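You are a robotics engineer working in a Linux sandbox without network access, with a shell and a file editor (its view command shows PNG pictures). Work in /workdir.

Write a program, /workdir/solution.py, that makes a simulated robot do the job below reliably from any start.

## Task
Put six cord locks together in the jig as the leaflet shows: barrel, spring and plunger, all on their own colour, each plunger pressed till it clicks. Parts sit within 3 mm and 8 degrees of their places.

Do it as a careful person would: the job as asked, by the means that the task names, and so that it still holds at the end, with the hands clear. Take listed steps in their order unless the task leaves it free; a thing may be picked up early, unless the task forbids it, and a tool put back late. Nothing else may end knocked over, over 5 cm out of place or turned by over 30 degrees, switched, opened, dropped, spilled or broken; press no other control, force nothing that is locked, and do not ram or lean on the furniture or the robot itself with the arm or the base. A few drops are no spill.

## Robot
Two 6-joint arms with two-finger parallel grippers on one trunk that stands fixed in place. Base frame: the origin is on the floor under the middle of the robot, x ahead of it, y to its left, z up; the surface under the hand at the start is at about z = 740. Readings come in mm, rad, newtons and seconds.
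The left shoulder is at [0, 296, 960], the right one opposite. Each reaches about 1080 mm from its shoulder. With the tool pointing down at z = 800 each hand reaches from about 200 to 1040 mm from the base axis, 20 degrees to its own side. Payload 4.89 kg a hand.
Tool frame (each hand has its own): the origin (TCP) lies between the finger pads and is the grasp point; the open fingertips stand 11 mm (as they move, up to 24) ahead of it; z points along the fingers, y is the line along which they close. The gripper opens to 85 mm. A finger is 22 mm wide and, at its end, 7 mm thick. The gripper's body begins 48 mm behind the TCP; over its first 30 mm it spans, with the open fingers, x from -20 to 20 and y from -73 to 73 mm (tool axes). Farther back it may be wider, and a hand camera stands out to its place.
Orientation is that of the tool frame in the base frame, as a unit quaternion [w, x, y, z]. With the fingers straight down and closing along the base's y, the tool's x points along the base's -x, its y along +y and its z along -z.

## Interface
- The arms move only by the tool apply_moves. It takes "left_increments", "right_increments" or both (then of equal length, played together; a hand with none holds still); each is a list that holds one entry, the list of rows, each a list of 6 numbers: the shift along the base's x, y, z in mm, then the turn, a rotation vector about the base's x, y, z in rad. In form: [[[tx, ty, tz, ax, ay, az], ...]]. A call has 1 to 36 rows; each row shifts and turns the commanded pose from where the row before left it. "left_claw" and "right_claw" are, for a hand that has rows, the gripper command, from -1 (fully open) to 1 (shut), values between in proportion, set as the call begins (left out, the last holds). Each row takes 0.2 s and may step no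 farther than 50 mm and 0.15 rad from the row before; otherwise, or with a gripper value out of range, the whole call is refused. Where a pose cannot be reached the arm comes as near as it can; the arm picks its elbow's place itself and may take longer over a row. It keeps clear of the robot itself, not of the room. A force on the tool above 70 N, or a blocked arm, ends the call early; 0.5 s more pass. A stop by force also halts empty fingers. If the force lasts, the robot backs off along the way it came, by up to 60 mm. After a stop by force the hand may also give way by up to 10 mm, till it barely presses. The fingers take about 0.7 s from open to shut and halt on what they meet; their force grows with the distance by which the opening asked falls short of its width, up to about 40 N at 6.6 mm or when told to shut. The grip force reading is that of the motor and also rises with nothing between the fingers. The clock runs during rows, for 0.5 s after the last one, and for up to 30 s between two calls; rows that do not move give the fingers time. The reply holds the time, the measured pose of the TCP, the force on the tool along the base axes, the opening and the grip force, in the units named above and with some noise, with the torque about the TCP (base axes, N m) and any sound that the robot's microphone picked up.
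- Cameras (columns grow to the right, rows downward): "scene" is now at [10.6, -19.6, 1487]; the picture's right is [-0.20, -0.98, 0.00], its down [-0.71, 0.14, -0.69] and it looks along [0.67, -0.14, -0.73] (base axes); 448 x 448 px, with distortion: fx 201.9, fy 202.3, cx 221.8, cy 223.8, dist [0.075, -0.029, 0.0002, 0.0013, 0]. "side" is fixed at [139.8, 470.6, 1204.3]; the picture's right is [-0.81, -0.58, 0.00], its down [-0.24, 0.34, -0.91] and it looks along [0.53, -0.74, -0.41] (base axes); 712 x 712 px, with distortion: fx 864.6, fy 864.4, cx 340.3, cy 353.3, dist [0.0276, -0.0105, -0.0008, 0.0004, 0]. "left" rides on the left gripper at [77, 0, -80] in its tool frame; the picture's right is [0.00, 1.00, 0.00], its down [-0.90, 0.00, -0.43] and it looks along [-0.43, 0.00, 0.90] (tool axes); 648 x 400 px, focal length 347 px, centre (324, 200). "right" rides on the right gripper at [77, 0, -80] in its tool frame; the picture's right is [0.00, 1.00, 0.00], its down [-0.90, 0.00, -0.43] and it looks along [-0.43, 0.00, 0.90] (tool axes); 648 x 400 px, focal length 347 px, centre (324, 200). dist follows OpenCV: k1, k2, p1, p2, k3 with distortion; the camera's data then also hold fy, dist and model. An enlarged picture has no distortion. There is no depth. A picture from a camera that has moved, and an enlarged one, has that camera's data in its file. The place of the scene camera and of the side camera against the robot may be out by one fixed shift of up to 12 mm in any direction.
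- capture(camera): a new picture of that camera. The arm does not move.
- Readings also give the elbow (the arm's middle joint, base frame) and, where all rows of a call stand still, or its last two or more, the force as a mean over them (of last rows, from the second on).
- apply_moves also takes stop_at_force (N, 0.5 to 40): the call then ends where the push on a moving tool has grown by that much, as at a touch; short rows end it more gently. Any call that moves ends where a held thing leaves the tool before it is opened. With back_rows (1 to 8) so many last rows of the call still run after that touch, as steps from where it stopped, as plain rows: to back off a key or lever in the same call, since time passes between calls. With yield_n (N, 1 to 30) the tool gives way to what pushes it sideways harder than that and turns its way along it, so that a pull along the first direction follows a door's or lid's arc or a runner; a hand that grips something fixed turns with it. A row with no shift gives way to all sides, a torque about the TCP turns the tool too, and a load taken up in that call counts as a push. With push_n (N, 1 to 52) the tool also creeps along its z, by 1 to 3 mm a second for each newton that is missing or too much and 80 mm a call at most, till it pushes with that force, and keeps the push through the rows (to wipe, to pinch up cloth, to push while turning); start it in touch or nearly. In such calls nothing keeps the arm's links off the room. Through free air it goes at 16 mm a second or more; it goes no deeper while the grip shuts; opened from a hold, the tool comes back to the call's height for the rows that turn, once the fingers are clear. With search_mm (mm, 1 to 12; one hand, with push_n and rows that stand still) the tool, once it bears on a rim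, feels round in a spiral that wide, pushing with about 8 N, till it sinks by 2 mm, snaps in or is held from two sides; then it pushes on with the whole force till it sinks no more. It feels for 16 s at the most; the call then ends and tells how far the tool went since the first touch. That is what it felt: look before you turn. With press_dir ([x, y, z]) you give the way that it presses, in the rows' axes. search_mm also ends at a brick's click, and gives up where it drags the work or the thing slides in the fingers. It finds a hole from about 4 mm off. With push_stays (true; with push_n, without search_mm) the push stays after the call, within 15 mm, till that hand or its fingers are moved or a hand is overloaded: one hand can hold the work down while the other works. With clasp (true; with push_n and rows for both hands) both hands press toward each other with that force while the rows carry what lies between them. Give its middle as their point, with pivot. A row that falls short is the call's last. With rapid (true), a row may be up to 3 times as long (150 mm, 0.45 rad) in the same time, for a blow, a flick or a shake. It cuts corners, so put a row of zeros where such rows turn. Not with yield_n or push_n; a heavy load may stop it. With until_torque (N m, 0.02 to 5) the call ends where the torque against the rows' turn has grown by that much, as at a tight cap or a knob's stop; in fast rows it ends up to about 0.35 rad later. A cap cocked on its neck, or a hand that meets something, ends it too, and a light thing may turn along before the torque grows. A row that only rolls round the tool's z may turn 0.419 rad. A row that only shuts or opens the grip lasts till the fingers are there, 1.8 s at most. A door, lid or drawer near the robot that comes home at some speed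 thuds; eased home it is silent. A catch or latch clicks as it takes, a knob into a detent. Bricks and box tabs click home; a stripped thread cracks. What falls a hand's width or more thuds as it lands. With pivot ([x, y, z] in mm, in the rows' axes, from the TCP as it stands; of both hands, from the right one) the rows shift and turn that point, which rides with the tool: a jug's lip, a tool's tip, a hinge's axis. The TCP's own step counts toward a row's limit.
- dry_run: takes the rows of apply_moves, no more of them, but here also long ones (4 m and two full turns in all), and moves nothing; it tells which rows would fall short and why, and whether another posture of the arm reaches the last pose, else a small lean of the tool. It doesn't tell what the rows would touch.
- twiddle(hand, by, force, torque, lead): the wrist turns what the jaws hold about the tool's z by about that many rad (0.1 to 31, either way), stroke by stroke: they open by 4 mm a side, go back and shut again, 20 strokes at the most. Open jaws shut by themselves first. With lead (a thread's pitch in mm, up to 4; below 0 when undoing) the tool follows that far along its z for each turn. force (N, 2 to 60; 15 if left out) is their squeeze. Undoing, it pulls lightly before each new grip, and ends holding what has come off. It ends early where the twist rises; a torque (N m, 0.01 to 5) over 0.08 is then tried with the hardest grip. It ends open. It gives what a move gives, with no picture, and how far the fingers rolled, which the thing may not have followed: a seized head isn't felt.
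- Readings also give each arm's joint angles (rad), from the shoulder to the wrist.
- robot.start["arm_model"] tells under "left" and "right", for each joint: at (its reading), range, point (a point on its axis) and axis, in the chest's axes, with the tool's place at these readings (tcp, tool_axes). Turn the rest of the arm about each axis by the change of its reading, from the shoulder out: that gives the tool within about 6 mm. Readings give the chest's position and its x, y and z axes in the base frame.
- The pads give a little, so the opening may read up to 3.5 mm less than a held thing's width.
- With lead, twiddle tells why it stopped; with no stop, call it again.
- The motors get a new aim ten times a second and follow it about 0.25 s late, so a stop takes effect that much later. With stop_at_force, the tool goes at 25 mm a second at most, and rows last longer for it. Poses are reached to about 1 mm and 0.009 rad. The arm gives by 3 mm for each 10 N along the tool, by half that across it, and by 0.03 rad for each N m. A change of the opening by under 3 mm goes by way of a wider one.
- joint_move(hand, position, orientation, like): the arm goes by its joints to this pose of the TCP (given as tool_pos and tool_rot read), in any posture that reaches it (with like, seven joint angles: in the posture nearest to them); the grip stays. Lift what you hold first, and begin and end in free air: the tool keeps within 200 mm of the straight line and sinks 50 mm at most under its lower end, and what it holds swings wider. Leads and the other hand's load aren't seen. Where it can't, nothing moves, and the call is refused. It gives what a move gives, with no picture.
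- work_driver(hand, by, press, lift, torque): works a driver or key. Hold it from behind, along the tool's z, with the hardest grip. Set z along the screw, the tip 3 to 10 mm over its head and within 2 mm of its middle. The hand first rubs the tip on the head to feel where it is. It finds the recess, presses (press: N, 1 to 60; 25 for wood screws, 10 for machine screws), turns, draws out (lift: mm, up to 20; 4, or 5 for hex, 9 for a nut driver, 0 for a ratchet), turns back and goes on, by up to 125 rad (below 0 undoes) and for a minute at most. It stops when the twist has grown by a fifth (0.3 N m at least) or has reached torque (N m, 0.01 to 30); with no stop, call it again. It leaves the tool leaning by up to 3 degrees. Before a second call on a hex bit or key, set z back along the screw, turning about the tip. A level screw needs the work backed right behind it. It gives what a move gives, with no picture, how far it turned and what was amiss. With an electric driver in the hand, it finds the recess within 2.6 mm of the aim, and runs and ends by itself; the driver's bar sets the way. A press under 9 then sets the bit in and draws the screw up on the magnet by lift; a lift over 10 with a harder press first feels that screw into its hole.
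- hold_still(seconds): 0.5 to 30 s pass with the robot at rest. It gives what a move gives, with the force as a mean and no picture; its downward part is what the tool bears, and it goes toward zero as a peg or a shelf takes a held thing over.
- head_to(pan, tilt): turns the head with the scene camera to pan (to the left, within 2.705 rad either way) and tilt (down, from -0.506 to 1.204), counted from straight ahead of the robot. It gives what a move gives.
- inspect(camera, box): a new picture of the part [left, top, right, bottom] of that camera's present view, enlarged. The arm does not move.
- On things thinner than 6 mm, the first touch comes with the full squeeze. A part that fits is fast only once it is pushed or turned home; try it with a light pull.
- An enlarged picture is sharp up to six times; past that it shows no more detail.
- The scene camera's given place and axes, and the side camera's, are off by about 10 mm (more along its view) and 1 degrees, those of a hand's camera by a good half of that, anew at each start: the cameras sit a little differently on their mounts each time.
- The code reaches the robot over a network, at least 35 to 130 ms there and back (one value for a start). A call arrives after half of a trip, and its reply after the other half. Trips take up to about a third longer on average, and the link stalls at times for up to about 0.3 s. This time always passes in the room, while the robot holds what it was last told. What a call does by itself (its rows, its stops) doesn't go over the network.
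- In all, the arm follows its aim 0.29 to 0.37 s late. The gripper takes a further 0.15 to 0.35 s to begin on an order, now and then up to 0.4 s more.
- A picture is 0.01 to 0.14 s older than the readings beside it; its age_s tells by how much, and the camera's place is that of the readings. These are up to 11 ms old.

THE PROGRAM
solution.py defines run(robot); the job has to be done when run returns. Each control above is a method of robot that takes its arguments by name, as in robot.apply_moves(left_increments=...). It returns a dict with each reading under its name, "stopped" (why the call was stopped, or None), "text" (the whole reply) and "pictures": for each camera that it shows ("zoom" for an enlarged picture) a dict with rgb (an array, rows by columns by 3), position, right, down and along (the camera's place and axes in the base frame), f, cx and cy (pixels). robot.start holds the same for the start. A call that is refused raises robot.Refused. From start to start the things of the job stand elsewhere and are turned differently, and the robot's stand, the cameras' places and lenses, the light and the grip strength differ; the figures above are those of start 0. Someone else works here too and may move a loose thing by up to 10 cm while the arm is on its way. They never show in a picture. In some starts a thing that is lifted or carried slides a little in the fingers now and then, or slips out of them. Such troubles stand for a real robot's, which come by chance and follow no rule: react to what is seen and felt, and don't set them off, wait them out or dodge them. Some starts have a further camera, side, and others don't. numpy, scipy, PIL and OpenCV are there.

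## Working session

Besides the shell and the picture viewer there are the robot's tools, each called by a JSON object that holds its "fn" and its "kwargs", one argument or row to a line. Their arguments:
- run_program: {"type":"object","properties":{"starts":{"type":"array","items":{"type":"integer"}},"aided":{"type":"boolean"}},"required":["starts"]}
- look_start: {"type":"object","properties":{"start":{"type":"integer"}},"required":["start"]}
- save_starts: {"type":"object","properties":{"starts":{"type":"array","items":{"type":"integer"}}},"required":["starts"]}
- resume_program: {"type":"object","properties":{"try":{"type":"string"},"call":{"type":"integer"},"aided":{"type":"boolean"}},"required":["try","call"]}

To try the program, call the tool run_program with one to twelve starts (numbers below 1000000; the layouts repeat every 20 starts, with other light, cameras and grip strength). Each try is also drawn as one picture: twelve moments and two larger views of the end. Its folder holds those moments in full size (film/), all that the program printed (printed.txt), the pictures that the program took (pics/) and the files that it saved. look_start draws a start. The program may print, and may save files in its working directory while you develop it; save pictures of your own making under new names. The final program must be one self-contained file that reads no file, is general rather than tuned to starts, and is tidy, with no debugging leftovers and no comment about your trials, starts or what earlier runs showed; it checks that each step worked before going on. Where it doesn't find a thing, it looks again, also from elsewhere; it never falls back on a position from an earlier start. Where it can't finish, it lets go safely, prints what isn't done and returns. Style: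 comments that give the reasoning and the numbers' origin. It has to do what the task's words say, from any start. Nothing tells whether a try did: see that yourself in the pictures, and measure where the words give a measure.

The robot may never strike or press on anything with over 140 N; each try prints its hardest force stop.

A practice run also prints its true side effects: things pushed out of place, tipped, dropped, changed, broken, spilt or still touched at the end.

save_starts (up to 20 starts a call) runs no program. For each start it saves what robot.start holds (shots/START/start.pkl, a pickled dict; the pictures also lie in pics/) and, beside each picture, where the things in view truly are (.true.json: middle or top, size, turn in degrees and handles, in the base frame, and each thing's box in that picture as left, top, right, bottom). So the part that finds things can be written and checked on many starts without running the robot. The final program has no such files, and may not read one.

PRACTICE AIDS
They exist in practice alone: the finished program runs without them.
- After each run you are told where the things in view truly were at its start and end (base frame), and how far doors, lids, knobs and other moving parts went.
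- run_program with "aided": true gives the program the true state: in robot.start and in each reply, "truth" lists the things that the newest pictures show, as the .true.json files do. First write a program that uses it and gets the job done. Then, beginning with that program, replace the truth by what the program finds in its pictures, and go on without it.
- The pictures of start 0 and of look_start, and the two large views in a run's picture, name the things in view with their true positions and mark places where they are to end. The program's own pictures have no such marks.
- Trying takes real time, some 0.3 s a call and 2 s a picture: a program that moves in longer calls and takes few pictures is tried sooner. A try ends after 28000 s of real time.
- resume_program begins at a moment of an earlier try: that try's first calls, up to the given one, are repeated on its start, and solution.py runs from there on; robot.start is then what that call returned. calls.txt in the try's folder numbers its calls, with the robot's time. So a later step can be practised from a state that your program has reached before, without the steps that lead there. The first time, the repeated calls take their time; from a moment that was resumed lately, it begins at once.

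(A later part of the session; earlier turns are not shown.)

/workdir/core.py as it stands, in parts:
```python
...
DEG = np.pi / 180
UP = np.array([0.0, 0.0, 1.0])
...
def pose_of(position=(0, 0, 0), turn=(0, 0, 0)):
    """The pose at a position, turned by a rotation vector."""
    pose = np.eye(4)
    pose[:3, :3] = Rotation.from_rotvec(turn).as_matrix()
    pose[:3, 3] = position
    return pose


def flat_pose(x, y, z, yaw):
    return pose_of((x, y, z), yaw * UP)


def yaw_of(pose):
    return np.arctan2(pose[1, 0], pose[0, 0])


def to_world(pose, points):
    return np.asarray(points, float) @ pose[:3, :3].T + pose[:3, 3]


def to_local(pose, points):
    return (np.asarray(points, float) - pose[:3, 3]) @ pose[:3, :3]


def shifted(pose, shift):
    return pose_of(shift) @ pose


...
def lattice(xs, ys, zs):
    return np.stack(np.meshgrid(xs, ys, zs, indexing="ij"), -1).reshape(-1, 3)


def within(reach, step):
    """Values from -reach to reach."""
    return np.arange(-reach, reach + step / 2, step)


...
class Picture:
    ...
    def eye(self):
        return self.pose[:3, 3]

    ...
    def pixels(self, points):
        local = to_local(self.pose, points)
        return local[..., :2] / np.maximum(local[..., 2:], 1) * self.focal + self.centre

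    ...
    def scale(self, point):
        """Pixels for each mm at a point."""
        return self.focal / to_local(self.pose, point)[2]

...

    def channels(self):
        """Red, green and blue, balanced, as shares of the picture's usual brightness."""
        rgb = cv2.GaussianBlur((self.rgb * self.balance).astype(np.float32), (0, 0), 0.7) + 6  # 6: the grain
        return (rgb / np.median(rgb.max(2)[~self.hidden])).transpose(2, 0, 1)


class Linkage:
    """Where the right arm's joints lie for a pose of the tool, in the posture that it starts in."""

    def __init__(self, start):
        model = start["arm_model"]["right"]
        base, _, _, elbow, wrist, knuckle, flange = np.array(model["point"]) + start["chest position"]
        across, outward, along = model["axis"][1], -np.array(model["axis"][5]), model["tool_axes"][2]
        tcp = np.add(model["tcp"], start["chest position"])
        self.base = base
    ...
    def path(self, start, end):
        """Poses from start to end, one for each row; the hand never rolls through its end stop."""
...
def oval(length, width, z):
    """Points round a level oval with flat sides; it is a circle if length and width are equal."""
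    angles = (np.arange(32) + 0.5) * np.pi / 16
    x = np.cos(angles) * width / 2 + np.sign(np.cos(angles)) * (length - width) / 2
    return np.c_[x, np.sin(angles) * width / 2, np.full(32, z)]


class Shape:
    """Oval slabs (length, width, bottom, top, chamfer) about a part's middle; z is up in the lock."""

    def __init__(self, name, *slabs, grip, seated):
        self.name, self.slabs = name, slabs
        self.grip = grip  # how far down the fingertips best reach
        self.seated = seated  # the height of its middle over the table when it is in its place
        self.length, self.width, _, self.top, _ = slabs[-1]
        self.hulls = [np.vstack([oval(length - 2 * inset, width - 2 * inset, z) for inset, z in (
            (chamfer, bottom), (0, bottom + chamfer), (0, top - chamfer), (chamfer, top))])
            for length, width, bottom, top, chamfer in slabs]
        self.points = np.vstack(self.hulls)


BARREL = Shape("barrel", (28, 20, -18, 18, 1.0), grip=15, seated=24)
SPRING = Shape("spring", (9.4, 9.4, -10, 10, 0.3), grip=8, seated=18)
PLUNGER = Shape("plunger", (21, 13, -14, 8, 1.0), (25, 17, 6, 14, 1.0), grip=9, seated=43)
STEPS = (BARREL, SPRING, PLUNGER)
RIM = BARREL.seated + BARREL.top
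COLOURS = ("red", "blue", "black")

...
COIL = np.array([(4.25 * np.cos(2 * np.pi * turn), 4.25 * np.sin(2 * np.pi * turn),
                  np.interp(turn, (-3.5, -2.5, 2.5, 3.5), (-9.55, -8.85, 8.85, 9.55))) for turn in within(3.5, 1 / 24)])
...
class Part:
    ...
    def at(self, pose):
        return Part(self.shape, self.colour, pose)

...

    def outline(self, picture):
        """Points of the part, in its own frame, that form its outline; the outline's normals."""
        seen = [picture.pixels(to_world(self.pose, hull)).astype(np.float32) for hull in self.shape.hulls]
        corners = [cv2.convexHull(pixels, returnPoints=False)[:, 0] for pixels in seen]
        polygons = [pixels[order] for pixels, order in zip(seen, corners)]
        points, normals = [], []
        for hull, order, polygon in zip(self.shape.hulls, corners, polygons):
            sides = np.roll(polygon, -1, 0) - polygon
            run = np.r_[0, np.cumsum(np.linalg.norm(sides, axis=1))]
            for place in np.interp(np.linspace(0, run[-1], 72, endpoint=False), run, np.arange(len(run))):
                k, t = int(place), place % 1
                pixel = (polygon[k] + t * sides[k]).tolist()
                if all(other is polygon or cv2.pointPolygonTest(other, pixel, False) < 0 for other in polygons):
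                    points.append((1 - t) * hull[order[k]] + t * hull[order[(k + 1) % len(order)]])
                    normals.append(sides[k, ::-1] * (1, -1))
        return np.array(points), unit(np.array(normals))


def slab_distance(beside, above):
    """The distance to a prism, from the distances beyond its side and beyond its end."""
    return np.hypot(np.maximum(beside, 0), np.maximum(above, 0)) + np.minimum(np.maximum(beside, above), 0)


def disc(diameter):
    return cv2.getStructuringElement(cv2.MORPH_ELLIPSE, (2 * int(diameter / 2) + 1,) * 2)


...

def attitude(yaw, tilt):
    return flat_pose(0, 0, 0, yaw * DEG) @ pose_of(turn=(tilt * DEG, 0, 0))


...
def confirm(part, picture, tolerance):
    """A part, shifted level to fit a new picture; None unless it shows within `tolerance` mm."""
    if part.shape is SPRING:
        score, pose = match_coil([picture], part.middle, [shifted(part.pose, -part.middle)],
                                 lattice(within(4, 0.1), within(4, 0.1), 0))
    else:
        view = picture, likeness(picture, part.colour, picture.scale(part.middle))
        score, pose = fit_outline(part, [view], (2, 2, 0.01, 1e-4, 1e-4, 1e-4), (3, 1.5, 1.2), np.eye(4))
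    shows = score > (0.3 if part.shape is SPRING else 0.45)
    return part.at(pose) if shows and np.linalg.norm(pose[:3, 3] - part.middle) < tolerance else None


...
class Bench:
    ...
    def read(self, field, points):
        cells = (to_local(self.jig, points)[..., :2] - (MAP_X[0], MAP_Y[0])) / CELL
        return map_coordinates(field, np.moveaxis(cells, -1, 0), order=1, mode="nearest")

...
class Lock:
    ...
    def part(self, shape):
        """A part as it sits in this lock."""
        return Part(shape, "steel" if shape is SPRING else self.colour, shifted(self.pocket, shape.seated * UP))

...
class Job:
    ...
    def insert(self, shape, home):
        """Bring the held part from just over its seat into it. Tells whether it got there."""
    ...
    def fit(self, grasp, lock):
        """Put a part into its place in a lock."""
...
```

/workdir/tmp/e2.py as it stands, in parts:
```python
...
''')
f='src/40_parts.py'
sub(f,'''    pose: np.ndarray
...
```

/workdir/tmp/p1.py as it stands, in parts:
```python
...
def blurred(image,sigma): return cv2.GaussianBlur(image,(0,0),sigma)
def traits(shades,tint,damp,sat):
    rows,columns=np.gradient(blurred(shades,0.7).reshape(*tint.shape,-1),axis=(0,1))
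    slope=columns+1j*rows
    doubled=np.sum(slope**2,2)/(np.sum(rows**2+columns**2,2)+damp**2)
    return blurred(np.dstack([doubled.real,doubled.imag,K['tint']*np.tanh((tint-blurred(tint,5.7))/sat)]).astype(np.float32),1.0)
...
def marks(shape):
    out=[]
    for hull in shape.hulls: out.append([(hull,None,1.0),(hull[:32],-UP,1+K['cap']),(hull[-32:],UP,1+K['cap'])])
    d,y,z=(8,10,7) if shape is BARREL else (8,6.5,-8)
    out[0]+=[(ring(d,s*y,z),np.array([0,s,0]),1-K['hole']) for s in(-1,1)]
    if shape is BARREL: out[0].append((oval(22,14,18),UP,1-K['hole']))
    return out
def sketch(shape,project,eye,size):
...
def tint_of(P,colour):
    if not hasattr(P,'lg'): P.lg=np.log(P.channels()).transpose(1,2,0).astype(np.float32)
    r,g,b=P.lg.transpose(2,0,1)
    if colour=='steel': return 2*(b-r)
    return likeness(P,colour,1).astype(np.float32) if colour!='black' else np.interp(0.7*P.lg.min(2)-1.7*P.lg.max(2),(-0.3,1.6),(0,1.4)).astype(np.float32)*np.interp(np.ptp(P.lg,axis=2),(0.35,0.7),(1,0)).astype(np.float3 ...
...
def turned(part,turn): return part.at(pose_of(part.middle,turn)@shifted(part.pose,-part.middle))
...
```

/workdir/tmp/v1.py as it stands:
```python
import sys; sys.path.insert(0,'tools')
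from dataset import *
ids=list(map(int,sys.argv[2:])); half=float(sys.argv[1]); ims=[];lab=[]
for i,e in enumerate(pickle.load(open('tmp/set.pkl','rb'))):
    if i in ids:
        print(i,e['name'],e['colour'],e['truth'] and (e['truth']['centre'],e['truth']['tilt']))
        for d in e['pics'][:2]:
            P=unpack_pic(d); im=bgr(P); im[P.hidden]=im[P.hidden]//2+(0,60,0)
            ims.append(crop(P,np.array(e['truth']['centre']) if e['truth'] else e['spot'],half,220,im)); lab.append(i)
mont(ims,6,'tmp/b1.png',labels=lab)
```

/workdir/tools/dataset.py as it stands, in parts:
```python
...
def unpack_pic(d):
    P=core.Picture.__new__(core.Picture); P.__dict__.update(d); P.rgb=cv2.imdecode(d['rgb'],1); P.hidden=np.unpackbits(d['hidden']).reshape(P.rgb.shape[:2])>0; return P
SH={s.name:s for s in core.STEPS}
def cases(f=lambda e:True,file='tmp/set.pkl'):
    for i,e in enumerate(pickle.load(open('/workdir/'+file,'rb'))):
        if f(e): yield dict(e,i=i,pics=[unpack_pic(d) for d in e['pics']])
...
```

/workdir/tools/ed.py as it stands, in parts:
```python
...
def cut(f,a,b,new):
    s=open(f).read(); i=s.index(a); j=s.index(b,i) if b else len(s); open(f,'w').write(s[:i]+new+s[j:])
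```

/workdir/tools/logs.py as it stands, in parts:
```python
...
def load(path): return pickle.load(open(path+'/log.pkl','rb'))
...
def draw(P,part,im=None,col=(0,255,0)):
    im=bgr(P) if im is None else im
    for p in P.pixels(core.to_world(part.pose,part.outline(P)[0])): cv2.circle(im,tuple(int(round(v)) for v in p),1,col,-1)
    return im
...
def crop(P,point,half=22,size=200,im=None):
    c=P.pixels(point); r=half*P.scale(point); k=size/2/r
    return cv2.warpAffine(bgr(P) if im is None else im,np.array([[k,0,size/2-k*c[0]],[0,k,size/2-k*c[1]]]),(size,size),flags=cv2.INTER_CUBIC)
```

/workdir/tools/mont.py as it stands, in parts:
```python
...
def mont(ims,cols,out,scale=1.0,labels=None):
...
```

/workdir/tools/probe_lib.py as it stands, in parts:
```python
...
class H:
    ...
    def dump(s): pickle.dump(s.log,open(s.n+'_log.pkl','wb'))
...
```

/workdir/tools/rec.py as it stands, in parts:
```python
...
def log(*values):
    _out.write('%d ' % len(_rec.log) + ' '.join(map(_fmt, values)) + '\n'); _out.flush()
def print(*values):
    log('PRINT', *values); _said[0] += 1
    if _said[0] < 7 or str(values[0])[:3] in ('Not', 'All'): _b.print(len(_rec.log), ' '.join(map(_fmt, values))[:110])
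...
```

View /workdir/tmp/b1.png

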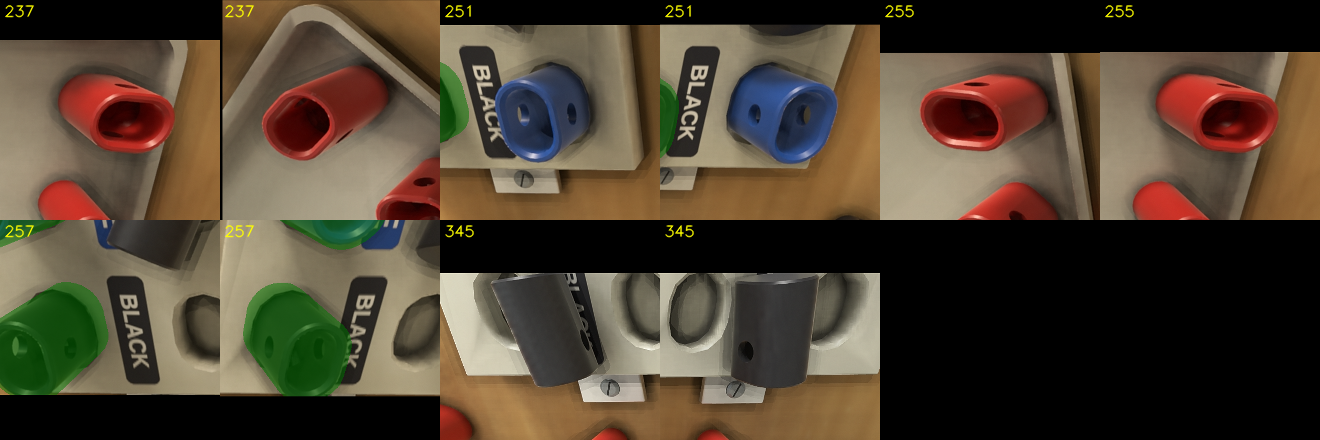

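```bash
sleep 20; cd /workdir; cat tmp/o1.txt
```

```text
pos 0 [] med [] neg 62 [(0.44, 559), (0.45, 479), (0.46, 197), (0.46, 323), (0.46, 425), (0.46, 533), (0.48, 571), (0.51, 519)] rms  9.6s
```

```bash
cd /workdir; ls tmp/p1_*; cat > tmp/v2.py <<'E'
import sys; sys.path.insert(0,'tools')
from dataset import *
from core import *
res=pickle.load(open(sys.argv[1],'rb')); order=sorted(res,key=lambda i:-res[i][0]); ids=order[int(sys.argv[2]):int(sys.argv[3]):int(sys.argv[4])]
print([round(float(res[i][0]),2) for i in order])
S=pickle.load(open('tmp/set.pkl','rb')); ims=[];lab=[]
for i in ids:
    e=S[i]; s,n,pose=res[i]; p=Part(SH[n],e['colour'],pose); P=unpack_pic(e['pics'][0])
    ims.append(crop(P,p.middle,34,165,draw(P,p))); lab.append('%d %s %.2f'%(i,e['colour'][:3],s))
mont(ims,8,'tmp/b1.png',labels=lab)
E
f=$(ls -t tmp/p1_[0-9]*.pkl | head -1); python3 tmp/v2.py $f 0 32 1
```

```text
tmp/p1_0.pkl
tmp/p1_33.pkl
tmp/p1_65.pkl
tmp/p1_69.pkl
tmp/p1_a.pkl
[0.74, 0.73, 0.73, 0.71, 0.7, 0.7, 0.68, 0.68, 0.67, 0.67, 0.66, 0.66, 0.65, 0.65, 0.64, 0.64, 0.64, 0.62, 0.61, 0.6, 0.6, 0.59, 0.59, 0.59, 0.59, 0.59, 0.58, 0.58, 0.58, 0.58, 0.57, 0.57, 0.57, 0.56, 0.55, 0.54, 0.54, 0.53, 0.53, 0.52, 0.52, 0.52, 0.52, 0.51, 0.49, 0.49, 0.49, 0.48, 0.48, 0.47, 0.45, 0.45, 0.44, 0.43, 0.38, 0.35, 0.29, 0.2, 0.18, 0.16]
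```

View /workdir/tmp/b1.png

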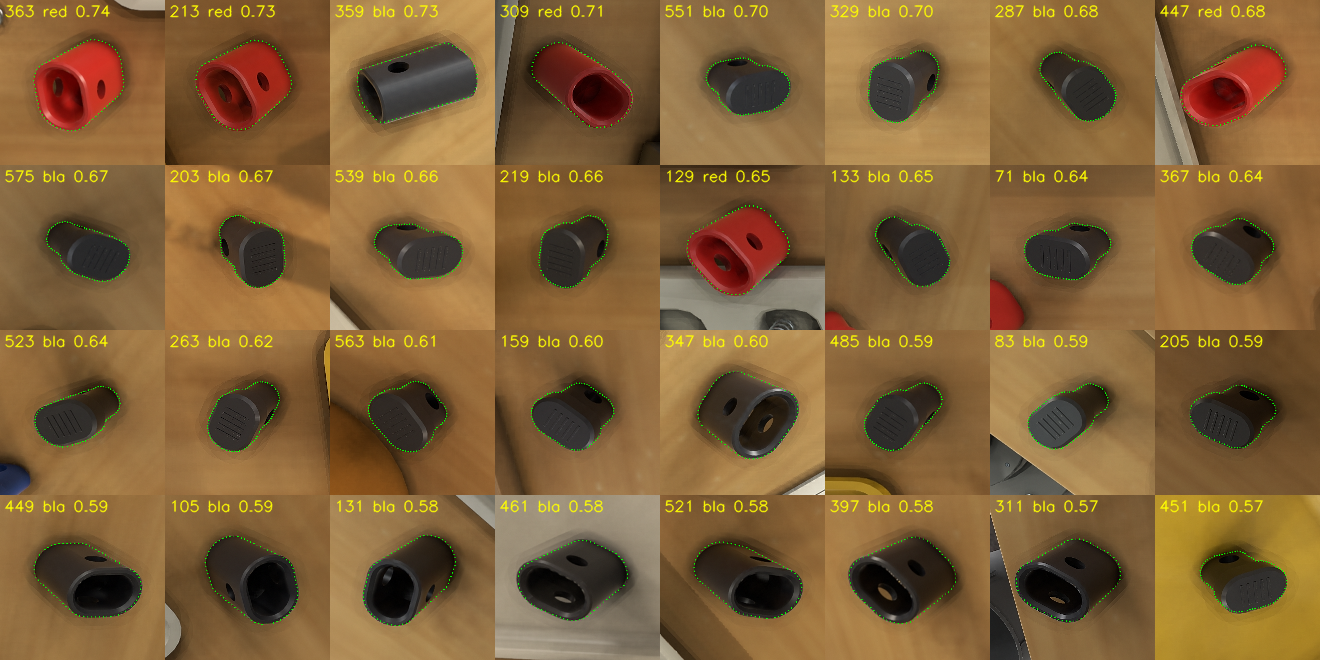

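```bash
cd /workdir; python3 tmp/v2.py tmp/p1_65.pkl 0 32 1
```

```text
[0.51, 0.48, 0.46, 0.46, 0.46, 0.46, 0.45, 0.44, 0.44, 0.43, 0.43, 0.43, 0.41, 0.39, 0.36, 0.36, 0.36, 0.35, 0.35, 0.35, 0.34, 0.33, 0.33, 0.31, 0.31, 0.3, 0.3, 0.29, 0.29, 0.29, 0.28, 0.28, 0.27, 0.27, 0.27, 0.26, 0.25, 0.25, 0.25, 0.24, 0.24, 0.23, 0.23, 0.23, 0.23, 0.23, 0.23, 0.22, 0.22, 0.22, 0.21, 0.21, 0.2, 0.2, 0.2, 0.2, 0.2, 0.19, 0.19, 0.17, 0.16, 0.15]
```

View /workdir/tmp/b1.png

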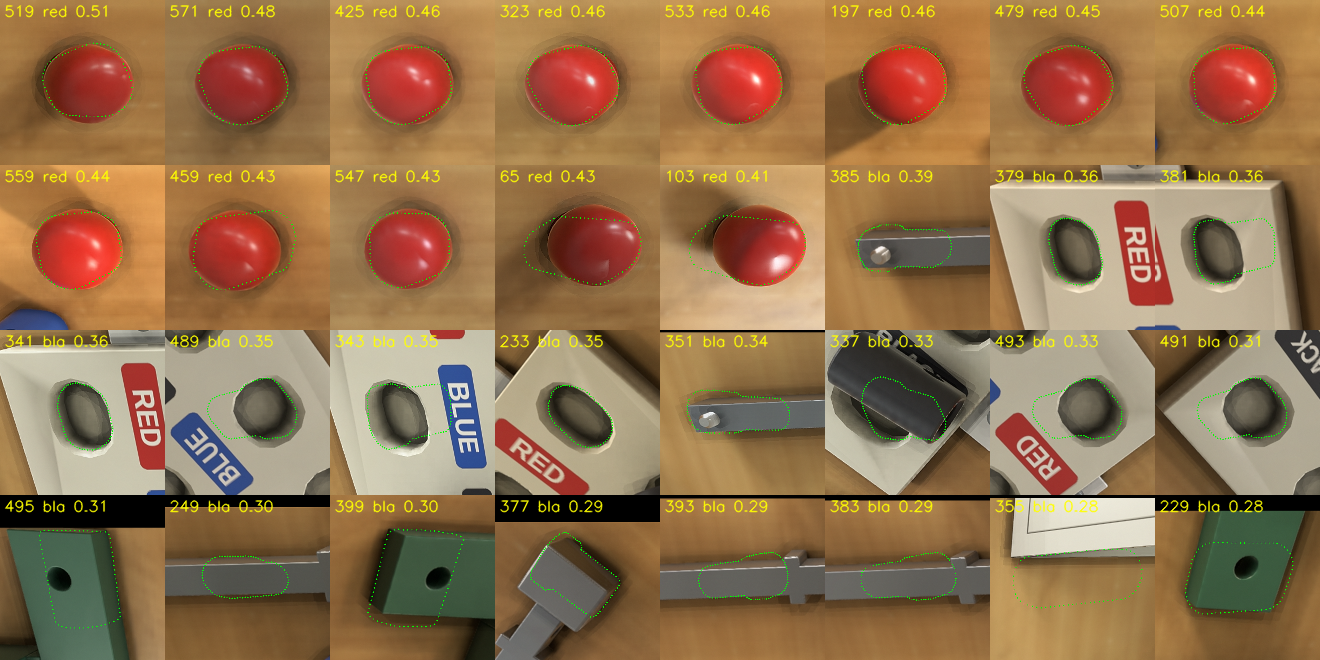

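```bash
cd /workdir; cat > tmp/p2.py <<'E'
import sys; sys.path.insert(0,'tmp'); import p1; from p1 import *
p1.MARKS={s:marks(s) for s in(BARREL,PLUNGER)}
res={}
for f in ('a',33,65,69): res.update(pickle.load(open('tmp/p1_%s.pkl'%f,'rb')))
def support(P,part,cell,damp):
    middle=part.middle; half=int(24/cell)+10; zoom=1/(cell*P.scale(middle)); c=P.pixels(middle); M=np.c_[np.eye(2)*zoom,half-c*zoom]; size=(2*half,)*2
    t=tint_of(P,part.colour); im=np.dstack([P.lg,t])
    if zoom<0.8: im=blurred(im,0.4/zoom)
    im=cv2.warpAffine(im,M,size,borderMode=cv2.BORDER_REPLICATE); w=traits(im[...,:3],im[...,3],damp,K['sat']); seen=cv2.warpAffine((~P.hidden).astype(np.uint8),M,size)>0
    s,cover=sketch(part.shape,lambda pts:(P.pixels(to_world(part.pose,pts))-c)*zoom+half,to_local(part.pose,P.eye),2*half)
    out=[]
    for T in (traits(s,cover,0.08,0.35),traits(cover,cover,0.08,0.35)):
        a=np.sum(T[...,:2]*w[...,:2],2)[seen].sum(); b=np.sum(T[...,:2]**2,2)
        out.append(a/max(b[seen].sum(),0.5*b.sum()))
    T=traits(s,cover,0.08,0.35)[...,:2]; m=np.linalg.norm(T,axis=2); ridge=(m>0.6*m.max())
    al=np.sum(T*w[...,:2],2)/np.maximum(m*m,1e-6)
    out.append(np.sum((al>0.35)&ridge&seen)/max(np.sum(ridge&seen),0.5*ridge.sum()))
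    return out+[np.median(im[...,3][(cover>0.9)&seen]) if ((cover>0.9)&seen).any() else 0]
rows=[]
for e in cases():
    if e['i'] not in res: continue
    s,n,pose=res[e['i']]; p=Part(SH[n],e['colour'],pose); t=e['truth']
    good=t is not None and np.linalg.norm(p.middle-t['centre'])<2
    v=np.r_[np.mean([support(P,p,0.35,0.08) for P in e['pics'][:2]],0)[:3],np.mean([support(P,p,0.35,0.04) for P in e['pics'][:2]],0)]
    rows.append(np.r_[e['i'],good,s,v,p.foot-e['jig'][2,3]])
R=np.array(rows); np.save('tmp/p2.npy',R)
for k in range(2,10):
    a=R[R[:,1]==1]; b=R[(R[:,1]==0)&(R[:,-1]>-3)]
    print(k,'pos',' '.join('%.2f(%d)'%(r[k],r[0]) for r in a[np.argsort(a[:,k])[:7]]),'med %.2f'%np.median(a[:,k]),'| neg',' '.join('%.2f(%d)'%(r[k],r[0]) for r in b[np.argsort(-b[:,k])[:7]]))
E
python3 tmp/p2.py
```

```text
2 pos 0.27(28) 0.32(55) 0.33(13) 0.33(17) 0.34(7) 0.35(31) 0.38(227) med 0.55 | neg 0.36(20) 0.35(345) 0.34(351) 0.29(377) 0.29(393) 0.29(383) 0.28(355)
3 pos 0.73(21) 0.73(28) 0.78(64) 0.80(14) 0.80(42) 0.81(511) 0.82(31) med 0.95 | neg 0.74(20) 0.62(345) 0.57(377) 0.54(9) 0.53(339) 0.50(241) 0.46(351)
4 pos 0.70(28) 0.73(64) 0.77(31) 0.78(21) 0.79(42) 0.79(261) 0.80(62) med 0.93 | neg 0.76(20) 0.65(345) 0.60(9) 0.60(377) 0.56(339) 0.53(155) 0.50(427)
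5 pos 0.75(21) 0.76(64) 0.77(17) 0.79(62) 0.80(31) 0.80(19) 0.80(28) med 0.88 | neg 0.73(20) 0.60(345) 0.60(339) 0.59(9) 0.57(351) 0.57(427) 0.55(377)
6 pos 0.83(21) 0.84(28) 0.94(64) 0.96(17) 0.97(42) 0.97(31) 0.99(55) med 1.14 | neg 0.91(20) 0.76(345) 0.75(377) 0.74(339) 0.67(9) 0.64(351) 0.59(383)
7 pos 0.82(28) 0.88(21) 0.88(64) 0.93(31) 0.93(17) 0.95(42) 0.96(19) med 1.13 | neg 0.94(20) 0.80(345) 0.79(339) 0.78(377) 0.74(9) 0.66(351) 0.65(155)
8 pos 0.79(64) 0.79(21) 0.81(17) 0.82(28) 0.84(19) 0.84(261) 0.85(14) med 0.92 | neg 0.80(20) 0.70(351) 0.69(345) 0.68(339) 0.64(427) 0.64(9) 0.63(377)
9 pos 0.00(13) 0.66(431) 0.68(83) 0.69(159) 0.70(205) 0.72(313) 0.72(81) med 0.93 | neg 0.74(345) 0.72(9) 0.62(245) 0.61(549) 0.59(395) 0.56(283) 0.54(257)
```

```bash
cd /workdir; cp -r src tmp/src_v3; cp core.py tmp/core_v3.py; cat > tmp/e1.py <<'E'
import sys; sys.path.insert(0,'tools')
from ed import *
f='src/40_parts.py'
cut(f,'class Shape:','STEPS = (','''class Shape:
    """Oval slabs (length, width, bottom, top, chamfer) about a part's middle; z is up in the lock."""

    def __init__(self, name, *slabs, cord, grip, seated):
        self.name, self.slabs = name, slabs
        self.cord = cord  # the height of the 8 mm hole for the cord
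        self.grip = grip  # how far down the fingertips best reach
        self.seated = seated  # the height of its middle over the table when it is in its place
        self.length, self.width, _, self.top, _ = slabs[-1]
        self.hulls = [np.vstack([oval(length - 2 * inset, width - 2 * inset, z) for inset, z in (
            (chamfer, bottom), (0, bottom + chamfer), (0, top - chamfer), (chamfer, top))])
            for length, width, bottom, top, chamfer in slabs]
        self.points = np.vstack(self.hulls)
        self.radius = np.linalg.norm(self.points, axis=1).max()


BARREL = Shape("barrel", (28, 20, -18, 18, 1.0), cord=7, grip=15, seated=24)
SPRING = Shape("spring", (9.4, 9.4, -10, 10, 0.3), cord=None, grip=8, seated=18)
PLUNGER = Shape("plunger", (21, 13, -14, 8, 1.0), (25, 17, 6, 14, 1.0), cord=-8, grip=9, seated=43)
''')
cut(f,'    def outline(self','def slab_distance','''    def turned(self, turn):
        """The part, turned about its middle by a rotation vector in its own axes."""
        return self.at(self.pose @ pose_of(turn=turn))


''')
cut(f,'def disc(',None,'''def attitude(yaw, tilt):
    return flat_pose(0, 0, 0, yaw * DEG) @ pose_of(turn=(tilt * DEG, 0, 0))
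''')
open('src/45_seeing.py','w').write('''# ---------------------------------------------------------------------------- seeing parts in pictures

def disc(diameter):
    return cv2.getStructuringElement(cv2.MORPH_ELLIPSE, (2 * int(diameter / 2) + 1,) * 2)


def blurred(image, sigma):
    return cv2.GaussianBlur(image, (0, 0), sigma)


def likeness(picture, colour):
    """How much each pixel looks like a part of this colour: 0 not at all, about 1 fully.

    Each ramp runs from the most that wood, trays and shadows show to the least that a part shows.
    """
    red, green, blue = shades = picture.shades()
    if colour == "red":
        return np.interp(red - green, (0.4, 0.8), (0, 1))
    if colour == "blue":
        return np.interp(blue - red, (0.1, 0.5), (0, 1))
    if colour == "black":  # dark and, unlike a shadow on wood, without a hue
        hue = np.ptp(shades, axis=0)
        return np.interp(-shades.max(0) - 0.7 * hue, (-0.3, 1.6), (0, 1.4)) * np.interp(hue, (0.35, 0.7), (1, 0))
    return 2 * (blue - red)  # steel has no colour of its own, but is bluer than what it lies on


def coils(picture, scale):
    """From 0 to 1, how much each pixel lies among thin lines, bluish or dark, at `scale` pixels a mm."""
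    red, _, blue = np.exp(picture.shades())
    lines = np.maximum(cv2.morphologyEx(blue, cv2.MORPH_TOPHAT, disc(5)),
                       cv2.morphologyEx(red, cv2.MORPH_BLACKHAT, disc(5)))
    # Closing fills a spring's coil, 8 mm wide inside; opening then removes single lines such as edges.
    filled = cv2.morphologyEx(np.interp(lines, (0.06, 0.2), (0, 255)).astype(np.uint8), cv2.MORPH_CLOSE, disc(8.5 * scale))
    return cv2.morphologyEx(filled, cv2.MORPH_OPEN, disc(5 * scale)) / 255


def traits(shades, tint, contrast):
    """What a picture and a sketch are compared by: the edges' directions and the steps in a tint.

    Doubling an edge's angle makes it count the same whichever of its sides is the brighter, and its
    strength is capped, so that neither the light nor the background matters.
    """
    down, right = np.gradient(blurred(shades, 0.7).reshape(*tint.shape, -1), axis=(0, 1))
    strength = np.sum(down ** 2 + right ** 2, 2) + 0.08 ** 2  # 0.08 damps the grain
    return blurred(np.dstack([np.sum(right ** 2 - down ** 2, 2) / strength, np.sum(2 * right * down, 2) / strength,
                              0.7 * np.tanh((tint - blurred(tint, 5.7)) / contrast)]), 1.0)


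class Window:
    """A picture round a part, in cells of `cell` mm, with room for the part to be shifted."""

    def __init__(self, picture, part, shifts, cell):
        self.picture, self.half = picture, int(part.shape.radius / cell) + 11
        self.centre, self.zoom = picture.pixels(part.middle), 1 / (cell * picture.scale(part.middle))
        steps = self.cells(part.middle + shifts).round().astype(int) - self.half
        span = np.ptp(steps, axis=0)
        self.places = (steps - steps.min(0)) @ (1, span[0] + 1)
        warp = np.c_[np.eye(2) * self.zoom, self.half - steps.min(0) - self.centre * self.zoom]
        size = (span + 2 * self.half).tolist()
        image = np.dstack([*picture.shades(), likeness(picture, part.colour)]).astype(np.float32)
        image = cv2.warpAffine(blurred(image, 0.35 / self.zoom), warp, size, borderMode=cv2.BORDER_REPLICATE)
        self.seen = cv2.warpAffine(np.uint8(~picture.hidden), warp, size) > 0
        self.tint = image[..., 3]
        self.traits = traits(image[..., :3], self.tint, 0.12) * self.seen[..., None]

    def cells(self, points):
        return (self.picture.pixels(points) - self.centre) * self.zoom + self.half

    def sketch(self, part):
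        """The traits of a part as it would look from here, and the cells that it would cover."""
        def line(points):
            return (16 * self.cells(to_world(part.pose, points))).astype(np.int32)

        shape, eye = part.shape, to_local(part.pose, self.picture.eye)
        canvas, cover = np.zeros((2, 2 * self.half, 2 * self.half), np.uint8)
        if shape is SPRING:
            canvas = cv2.polylines(cover, [line(COIL)], False, 100, 3, cv2.LINE_AA, 4)
        else:
            for hull in shape.hulls[::1 if eye[2] > 0 else -1]:  # the nearer slab is painted last
                faces = [(cover, hull, 100), (canvas, hull, 100), (canvas, hull[-32:] if eye[2] > 0 else hull[:32], 125)]
                side = np.copysign(shape.slabs[0][1] / 2, eye[1])
                if hull is shape.hulls[0] and eye[1] / side > 1:
                    faces.append((canvas, oval(8, 8, side)[:, (0, 2, 1)] + shape.cord * UP, 60))
                if shape is BARREL and eye[2] > shape.top:
                    faces.append((canvas, oval(22, 14, shape.top), 60))
                for image, points, shade in faces:
                    cv2.fillConvexPoly(image, cv2.convexHull(line(points)), shade, cv2.LINE_AA, 4)
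        return traits(canvas / np.float32(100), cover / np.float32(100), 0.35), cover > 50

    def correlation(self, part):
        """For each of the shifts, how well a part fits."""
        return cv2.matchTemplate(self.traits, self.sketch(part)[0], cv2.TM_CCORR_NORMED).ravel()[self.places]


def ranked(pictures, parts, shifts, cell, floor=-np.inf):
    """Parts with one middle, each at the best of some shifts that leaves it over a floor; the best first."""
    windows = [Window(picture, parts[0], shifts, cell) for picture in pictures]
    fits = []
    for part in parts:
        scores = sum(window.correlation(part) for window in windows) - (part.foot + shifts[:, 2] < floor)
        fits.append((scores.max(), part.at(shifted(part.pose, shifts[scores.argmax()]))))
    return [part for _, part in sorted(fits, key=lambda fit: -fit[0])]


def fine_cell(part):
    """The size of the cells that show a part's details: a spring's wire is 0.8 mm thick."""
    return 0.21 if part.shape is SPRING else 0.35


def support(part, pictures):
    """How much of a part's sketch shows in some pictures: about 1 if it is there, and of its colour."""
    shares = []
    for picture in pictures:
        window = Window(picture, part, np.zeros((1, 3)), fine_cell(part))
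        drawn, cover = window.sketch(part)
        edges = np.sum(drawn[..., :2] ** 2, 2)
        share = np.sum(drawn[..., :2] * window.traits[..., :2]) / max(edges[window.seen].sum(), edges.sum() / 2)
        coloured = part.shape is SPRING or np.sum(window.tint[cover & window.seen] - 0.4) > 0
        shares.append(share * coloured)
    return np.mean(shares)


def refined(pictures, part, axes, steps, cell):
    """A part, turned about some of its axes by steps of so many degrees, and shifted, to fit better."""
    for step in steps:
        # Turned about its length, a spring changes its looks only slowly.
        turns = np.multiply(axes, step * DEG) * (1, 1, 6 if part.shape is SPRING else 1)
        part = ranked(pictures, [part.turned(turn) for turn in (np.zeros(3), *turns, *-turns)],
                      lattice(*[within(5 * cell, cell / 2)] * 3), cell)[0]
    return part


def recognise(pictures, colour, spot, floor):
    """The part of a colour near a spot, in any position over a floor's height; None if there is none."""
    steel = colour == "steel"
    shapes, rolls, reach, cell = ((SPRING,), (0, 90, 180, 270), 7, 0.25) if steel else ((BARREL, PLUNGER), (0, 90), 18, 1.0)
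    shifts = lattice(within(reach, reach / 14), within(reach, reach / 14), np.arange(3, 40, 0.7) + floor - spot[2])
    best, most = None, 0
    # Most parts stand and some lie; one that has fallen onto a rim or into a pocket may lean any way.
    for tilts, yaws in (((0,), 90), ((90,), 360), ((35, 62) if steel else (30, 60, 120, 150, 180), 360)):
        guesses = [Part(shape, colour, shifted(attitude(yaw, tilt) @ attitude(roll, 0), spot))
                   for shape, tilt, yaw, roll in product(shapes, tilts, range(0, yaws, 18), rolls)]
        for part in ranked(pictures, guesses, shifts, cell, floor - 3)[:2]:
            part = refined(pictures, part, np.eye(3), (8, 8, 5, 5), 0.7 * cell)
            ends = [part, part.turned((np.pi, 0, 0))] if part.shape is BARREL else [part]
            part = refined(pictures, ranked(pictures, ends, lattice(*[within(1, 0.25)] * 3), fine_cell(part))[0],
                           np.eye(3), (3, 2, 1.5), fine_cell(part))
            if part.tilt < 6 * DEG:
                part = refined(pictures, part.at(flat_pose(*part.middle, yaw_of(part.pose))), [UP], (1.5, 1), fine_cell(part))
            share = support(part, pictures)
            if share > most and part.foot > floor - 2.5:
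                best, most = part, share
            if most > 0.85:
                return best, most
    return best, most


def confirm(part, picture, tolerance):
    """A part, shifted level to fit a new picture; None unless it shows within `tolerance` mm."""
    found = ranked([picture], [part], lattice(within(4, 0.1), within(4, 0.1), 0), 0.21)[0]
    shows = support(found, [picture]) > 0.55
    return found if shows and np.linalg.norm(found.middle - part.middle) < tolerance else None


''' + open('tmp/src_v3/40_parts.py').read().split('return part.at(pose) if shows')[1].split('\n\n\n',1)[1])
cut('src/20_hand.py','    def channels(self)','class Linkage','''    def shades(self):
        """The logarithms of red, green and blue, balanced, as shares of the picture's usual brightness."""
        rgb = (self.rgb * self.balance).astype(np.float32) + 6  # 6: the grain
        rgb = cv2.GaussianBlur(rgb, (0, 0), 0.7)
        return np.log(rgb / np.median(rgb[::4, ::4].max(2)[~self.hidden[::4, ::4]])).transpose(2, 0, 1)


''')
E
python3 tmp/e1.py; tools/build.sh; cat > tmp/p3.py <<'E'
import sys,time; sys.path.insert(0,'tools')
from dataset import *
from core import *
cv2.setNumThreads(1)
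WRONG={13,20,237,251,255,257,471,8}
sel=eval(sys.argv[1]); n=int(sys.argv[2]); T={'pos':[],'neg':[]}; pos=[];neg=[];errs=[];res={}
for e in cases():
    if not sel(e): continue
    if e['i'] in WRONG: e['kind']='neg'
    spot=e['spot'].copy(); spot[2]=e['jig'][2,3]+12; t0=time.time()
    if e['colour']=='steel':
        for P in e['pics']:
            P.hidden[:]=False
    p,s=recognise(e['pics'][:n],e['colour'],spot,e['jig'][2,3]); T['neg' if e['kind']=='neg' else 'pos'].append(time.time()-t0)
    if p is None: print('none',e['i'],e['kind']); continue
    res[e['i']]=(s,p.shape.name,p.pose)
    if e['kind']=='neg': neg.append((round(float(s),2),e['i'])); continue
    t=e['truth']; err=p.middle-t['centre']; dt=p.tilt/DEG-t['tilt']
    if p.shape is SPRING: dt=min(p.tilt/DEG,180-p.tilt/DEG)-min(t['tilt'],180-t['tilt'])
    ok=np.linalg.norm(err)<2 and abs(dt)<6 and p.shape.name in t['name'].split()[-1]
    if ok: pos.append((round(float(s),2),e['i'])); errs.append(np.r_[err,dt])
    else: print('BAD',e['i'],e['colour'],t['name'],t['tilt'],'->',p.shape.name,'%.2f'%s,err,'%.0f'%dt,flush=True)
print('pos',len(pos),sorted(pos)[:8],'med',pos and np.median([p[0] for p in pos]),'neg',len(neg),sorted(neg)[-8:],'rms',np.sqrt(np.mean(np.square(errs),0)) if errs else '',{k:'%.1fs'%np.mean(v) for k,v in T.items() if v})
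pickle.dump(res,open('tmp/p3_%s.pkl'%sys.argv[3],'wb'))
E
(timeout 560 python3 tmp/p3.py "lambda e:e['colour']=='steel' and (e['kind']=='drop' or e['kind']=='pos' and float(e['old'].split()[-1])<0.58 or e['kind']=='neg' and e['i']%6==0)" 2 s > tmp/o1.txt 2>&1 &) ; timeout 560 python3 tmp/p3.py "lambda e:e['i']<65 and e['colour']!='steel' and (e['truth']['tilt']>0 or e['i']%4==0)" 2 d; sleep 5; cat tmp/o1.txt
```

```text
none 13 neg
BAD 55 black oval plunger 52 -> plunger 0.61 [-1.46 -0.42  1.06] 41
pos 33 [(0.7, 28), (0.73, 21), (0.79, 31), (0.79, 64), (0.81, 14), (0.86, 17), (0.87, 11), (0.88, 12)] med 0.92 neg 2 [(0.42, 20), (0.82, 8)] rms [0.5  0.37 0.45 1.9 ] {'pos': '8.5s', 'neg': '19.4s'}
BAD 41 steel barrel spring 0 -> spring 0.54 [-0.85 -0.14  2.5 ] 6
BAD 165 steel barrel spring 0 -> spring 0.59 [ 0.01 -0.06  4.73] 0
```

```bash
sleep 150; cd /workdir; cat tmp/o1.txt; python3 tmp/v1.py 20 41 165 8 55
```

```text
BAD 41 steel barrel spring 0 -> spring 0.54 [-0.85 -0.14  2.5 ] 6
BAD 165 steel barrel spring 0 -> spring 0.59 [ 0.01 -0.06  4.73] 0
pos 15 [(0.41, 40), (0.51, 26), (0.53, 25), (0.57, 24), (0.61, 23), (0.61, 38), (0.63, 39), (0.67, 371)] med 0.67 neg 11 [(0.19, 444), (0.26, 474), (0.29, 168), (0.36, 438), (0.36, 582), (0.38, 174), (0.38, 408), (0.46, 471)] rms [0.6  0.29 0.6  0.33] {'pos': '16.2s', 'neg': '16.2s'}
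8 drop black ([694.0, -128.0, 745.0], 90)
41 drop steel ([698.0, -196.0, 766.0], 0)
55 drop black ([676.0, -279.0, 759.0], 52)
165 017_start15:133 steel ([752.0, -263.0, 754.0], 0)
```

View /workdir/tmp/b1.png

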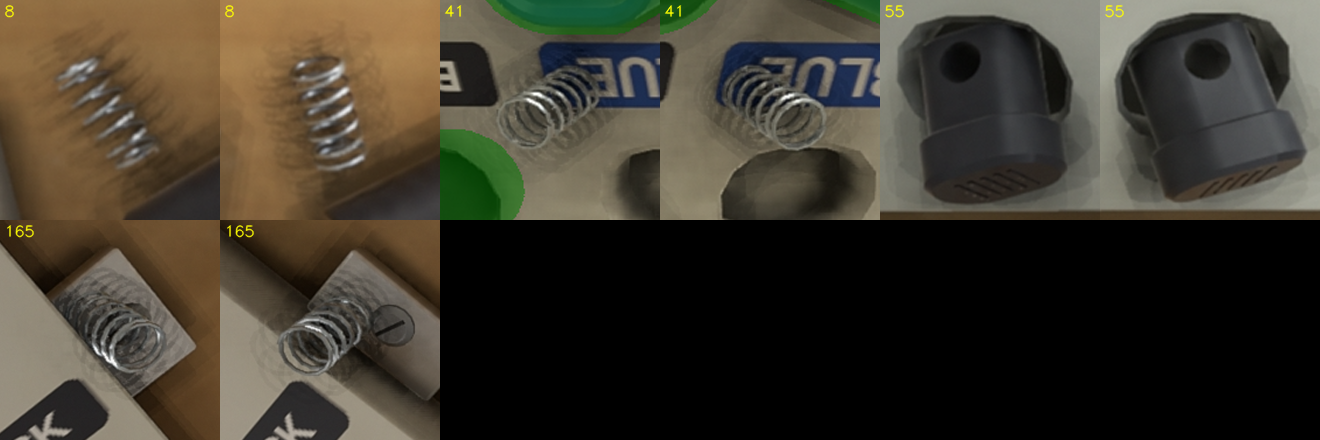

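```bash
cd /workdir; cat > tmp/p4.py <<'E'
import sys,time; sys.path.insert(0,'tools')
from dataset import *
import core
from core import *
res=pickle.load(open('tmp/p3_s.pkl','rb')); rows=[]
def tr(shades,tint,contrast,damp):
    down, right = np.gradient(blurred(shades, 0.7).reshape(*tint.shape, -1), axis=(0, 1))
    strength = np.sum(down ** 2 + right ** 2, 2) + damp ** 2
    return blurred(np.dstack([np.sum(right ** 2 - down ** 2, 2) / strength, np.sum(2 * right * down, 2) / strength, 0.7 * np.tanh((tint - blurred(tint, 5.7)) / contrast)]), 1.0)
for e in cases():
    if e['i'] not in res: continue
    p=Part(SPRING,'steel',res[e['i']][2]); good=e['kind']!='neg' and e['i']!=471; v=[]
    for P in e['pics']:
        P.hidden[:]=False; o=[]
        for damp in (0.08,0.04,0.02):
            core.traits=lambda s,t,c:tr(s,t,c,damp if c<0.2 else 0.08)
            w=Window(P,p,np.zeros((1,3)),0.21); d,cover=w.sketch(p); W=w.traits
            near=cv2.dilate(cover.astype(np.uint8),disc(12))>0
            o+=[np.sum(d[...,:2]*W[...,:2])/np.sum(d[...,:2]**2),np.sum(d*W)/np.sum(d*d),np.sum(d*W)/np.sqrt(np.sum(d*d)*np.sum(W[near]**2))]
        v.append(o)
    rows.append(np.r_[e['i'],good,np.mean(v[:2],0),np.min(v[:2],0)])
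    if len(v)>2: print(e['i'],np.array(v)[:,4])
R=np.array(rows)
for k in range(2,R.shape[1]):
    a=R[R[:,1]==1]; b=R[R[:,1]==0]
    print(k,'pos',' '.join('%.2f(%d)'%(r[k],r[0]) for r in a[np.argsort(a[:,k])[:5]]),'med %.2f'%np.median(a[:,k]),'| neg',' '.join('%.2f(%d)'%(r[k],r[0]) for r in b[np.argsort(-b[:,k])[:4]]))
E
python3 tmp/p4.py;  python3 tmp/v1.py 20 40 26 25
```

```text
23 [0.83 0.83 0.59 0.91]
24 [0.69 0.77 0.77 0.8 ]
25 [0.59 0.79 0.88 0.54]
26 [0.34 0.72 0.68 0.82]
38 [0.79 0.8  0.75 0.51]
39 [0.71 0.68 0.44 0.29]
40 [0.24 0.7  0.42 0.48]
41 [0.41 0.46 0.28 0.24]
2 pos 0.41(40) 0.51(26) 0.53(25) 0.54(41) 0.57(24) med 0.63 | neg 0.46(471) 0.38(408) 0.38(174) 0.36(438)
3 pos 0.39(41) 0.41(40) 0.48(26) 0.49(165) 0.65(25) med 0.73 | neg 0.49(471) 0.45(408) 0.35(438) 0.35(174)
4 pos 0.36(41) 0.41(40) 0.46(165) 0.47(26) 0.58(25) med 0.65 | neg 0.34(471) 0.33(408) 0.28(582) 0.28(444)
5 pos 0.50(40) 0.59(26) 0.61(25) 0.62(41) 0.66(24) med 0.73 | neg 0.52(471) 0.46(408) 0.44(438) 0.44(174)
6 pos 0.44(41) 0.47(40) 0.53(26) 0.54(165) 0.69(25) med 0.80 | neg 0.53(471) 0.50(408) 0.40(438) 0.38(174)
7 pos 0.37(41) 0.41(40) 0.45(26) 0.46(165) 0.57(25) med 0.64 | neg 0.34(471) 0.34(408) 0.28(444) 0.28(174)
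8 pos 0.55(40) 0.63(26) 0.64(25) 0.66(41) 0.70(24) med 0.78 | neg 0.57(471) 0.51(408) 0.50(438) 0.47(174)
9 pos 0.46(41) 0.50(40) 0.55(26) 0.56(165) 0.71(25) med 0.82 | neg 0.55(471) 0.53(408) 0.44(438) 0.40(174)
10 pos 0.37(41) 0.40(40) 0.44(26) 0.45(165) 0.55(25) med 0.62 | neg 0.34(408) 0.34(471) 0.28(444) 0.28(174)
11 pos 0.23(40) 0.30(26) 0.42(25) 0.50(41) 0.52(24) med 0.60 | neg 0.35(408) 0.29(174) 0.28(168) 0.24(474)
12 pos 0.19(40) 0.30(26) 0.37(41) 0.46(165) 0.56(25) med 0.66 | neg 0.35(408) 0.28(168) 0.26(174) 0.25(444)
13 pos 0.20(40) 0.34(26) 0.36(41) 0.45(165) 0.53(25) med 0.61 | neg 0.29(408) 0.27(444) 0.26(168) 0.25(474)
14 pos 0.31(40) 0.38(26) 0.49(25) 0.58(41) 0.60(24) med 0.68 | neg 0.42(408) 0.33(174) 0.32(168) 0.28(444)
15 pos 0.24(40) 0.34(26) 0.41(41) 0.51(165) 0.59(25) med 0.72 | neg 0.39(408) 0.32(168) 0.30(444) 0.28(174)
16 pos 0.21(40) 0.32(26) 0.37(41) 0.45(165) 0.51(25) med 0.61 | neg 0.30(408) 0.28(444) 0.27(168) 0.26(474)
17 pos 0.36(40) 0.41(26) 0.51(25) 0.63(41) 0.63(24) med 0.71 | neg 0.47(408) 0.35(174) 0.35(444) 0.34(168)
18 pos 0.27(40) 0.37(26) 0.44(41) 0.54(165) 0.60(25) med 0.74 | neg 0.41(408) 0.35(444) 0.35(168) 0.29(174)
19 pos 0.21(40) 0.30(26) 0.36(41) 0.45(165) 0.49(25) med 0.60 | neg 0.30(408) 0.28(444) 0.27(168) 0.27(474)
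25 drop steel ([646.0, -156.0, 745.0], 90)
26 drop steel ([734.0, -350.0, 766.0], 0)
40 drop steel ([726.0, -150.0, 766.0], 0)
```

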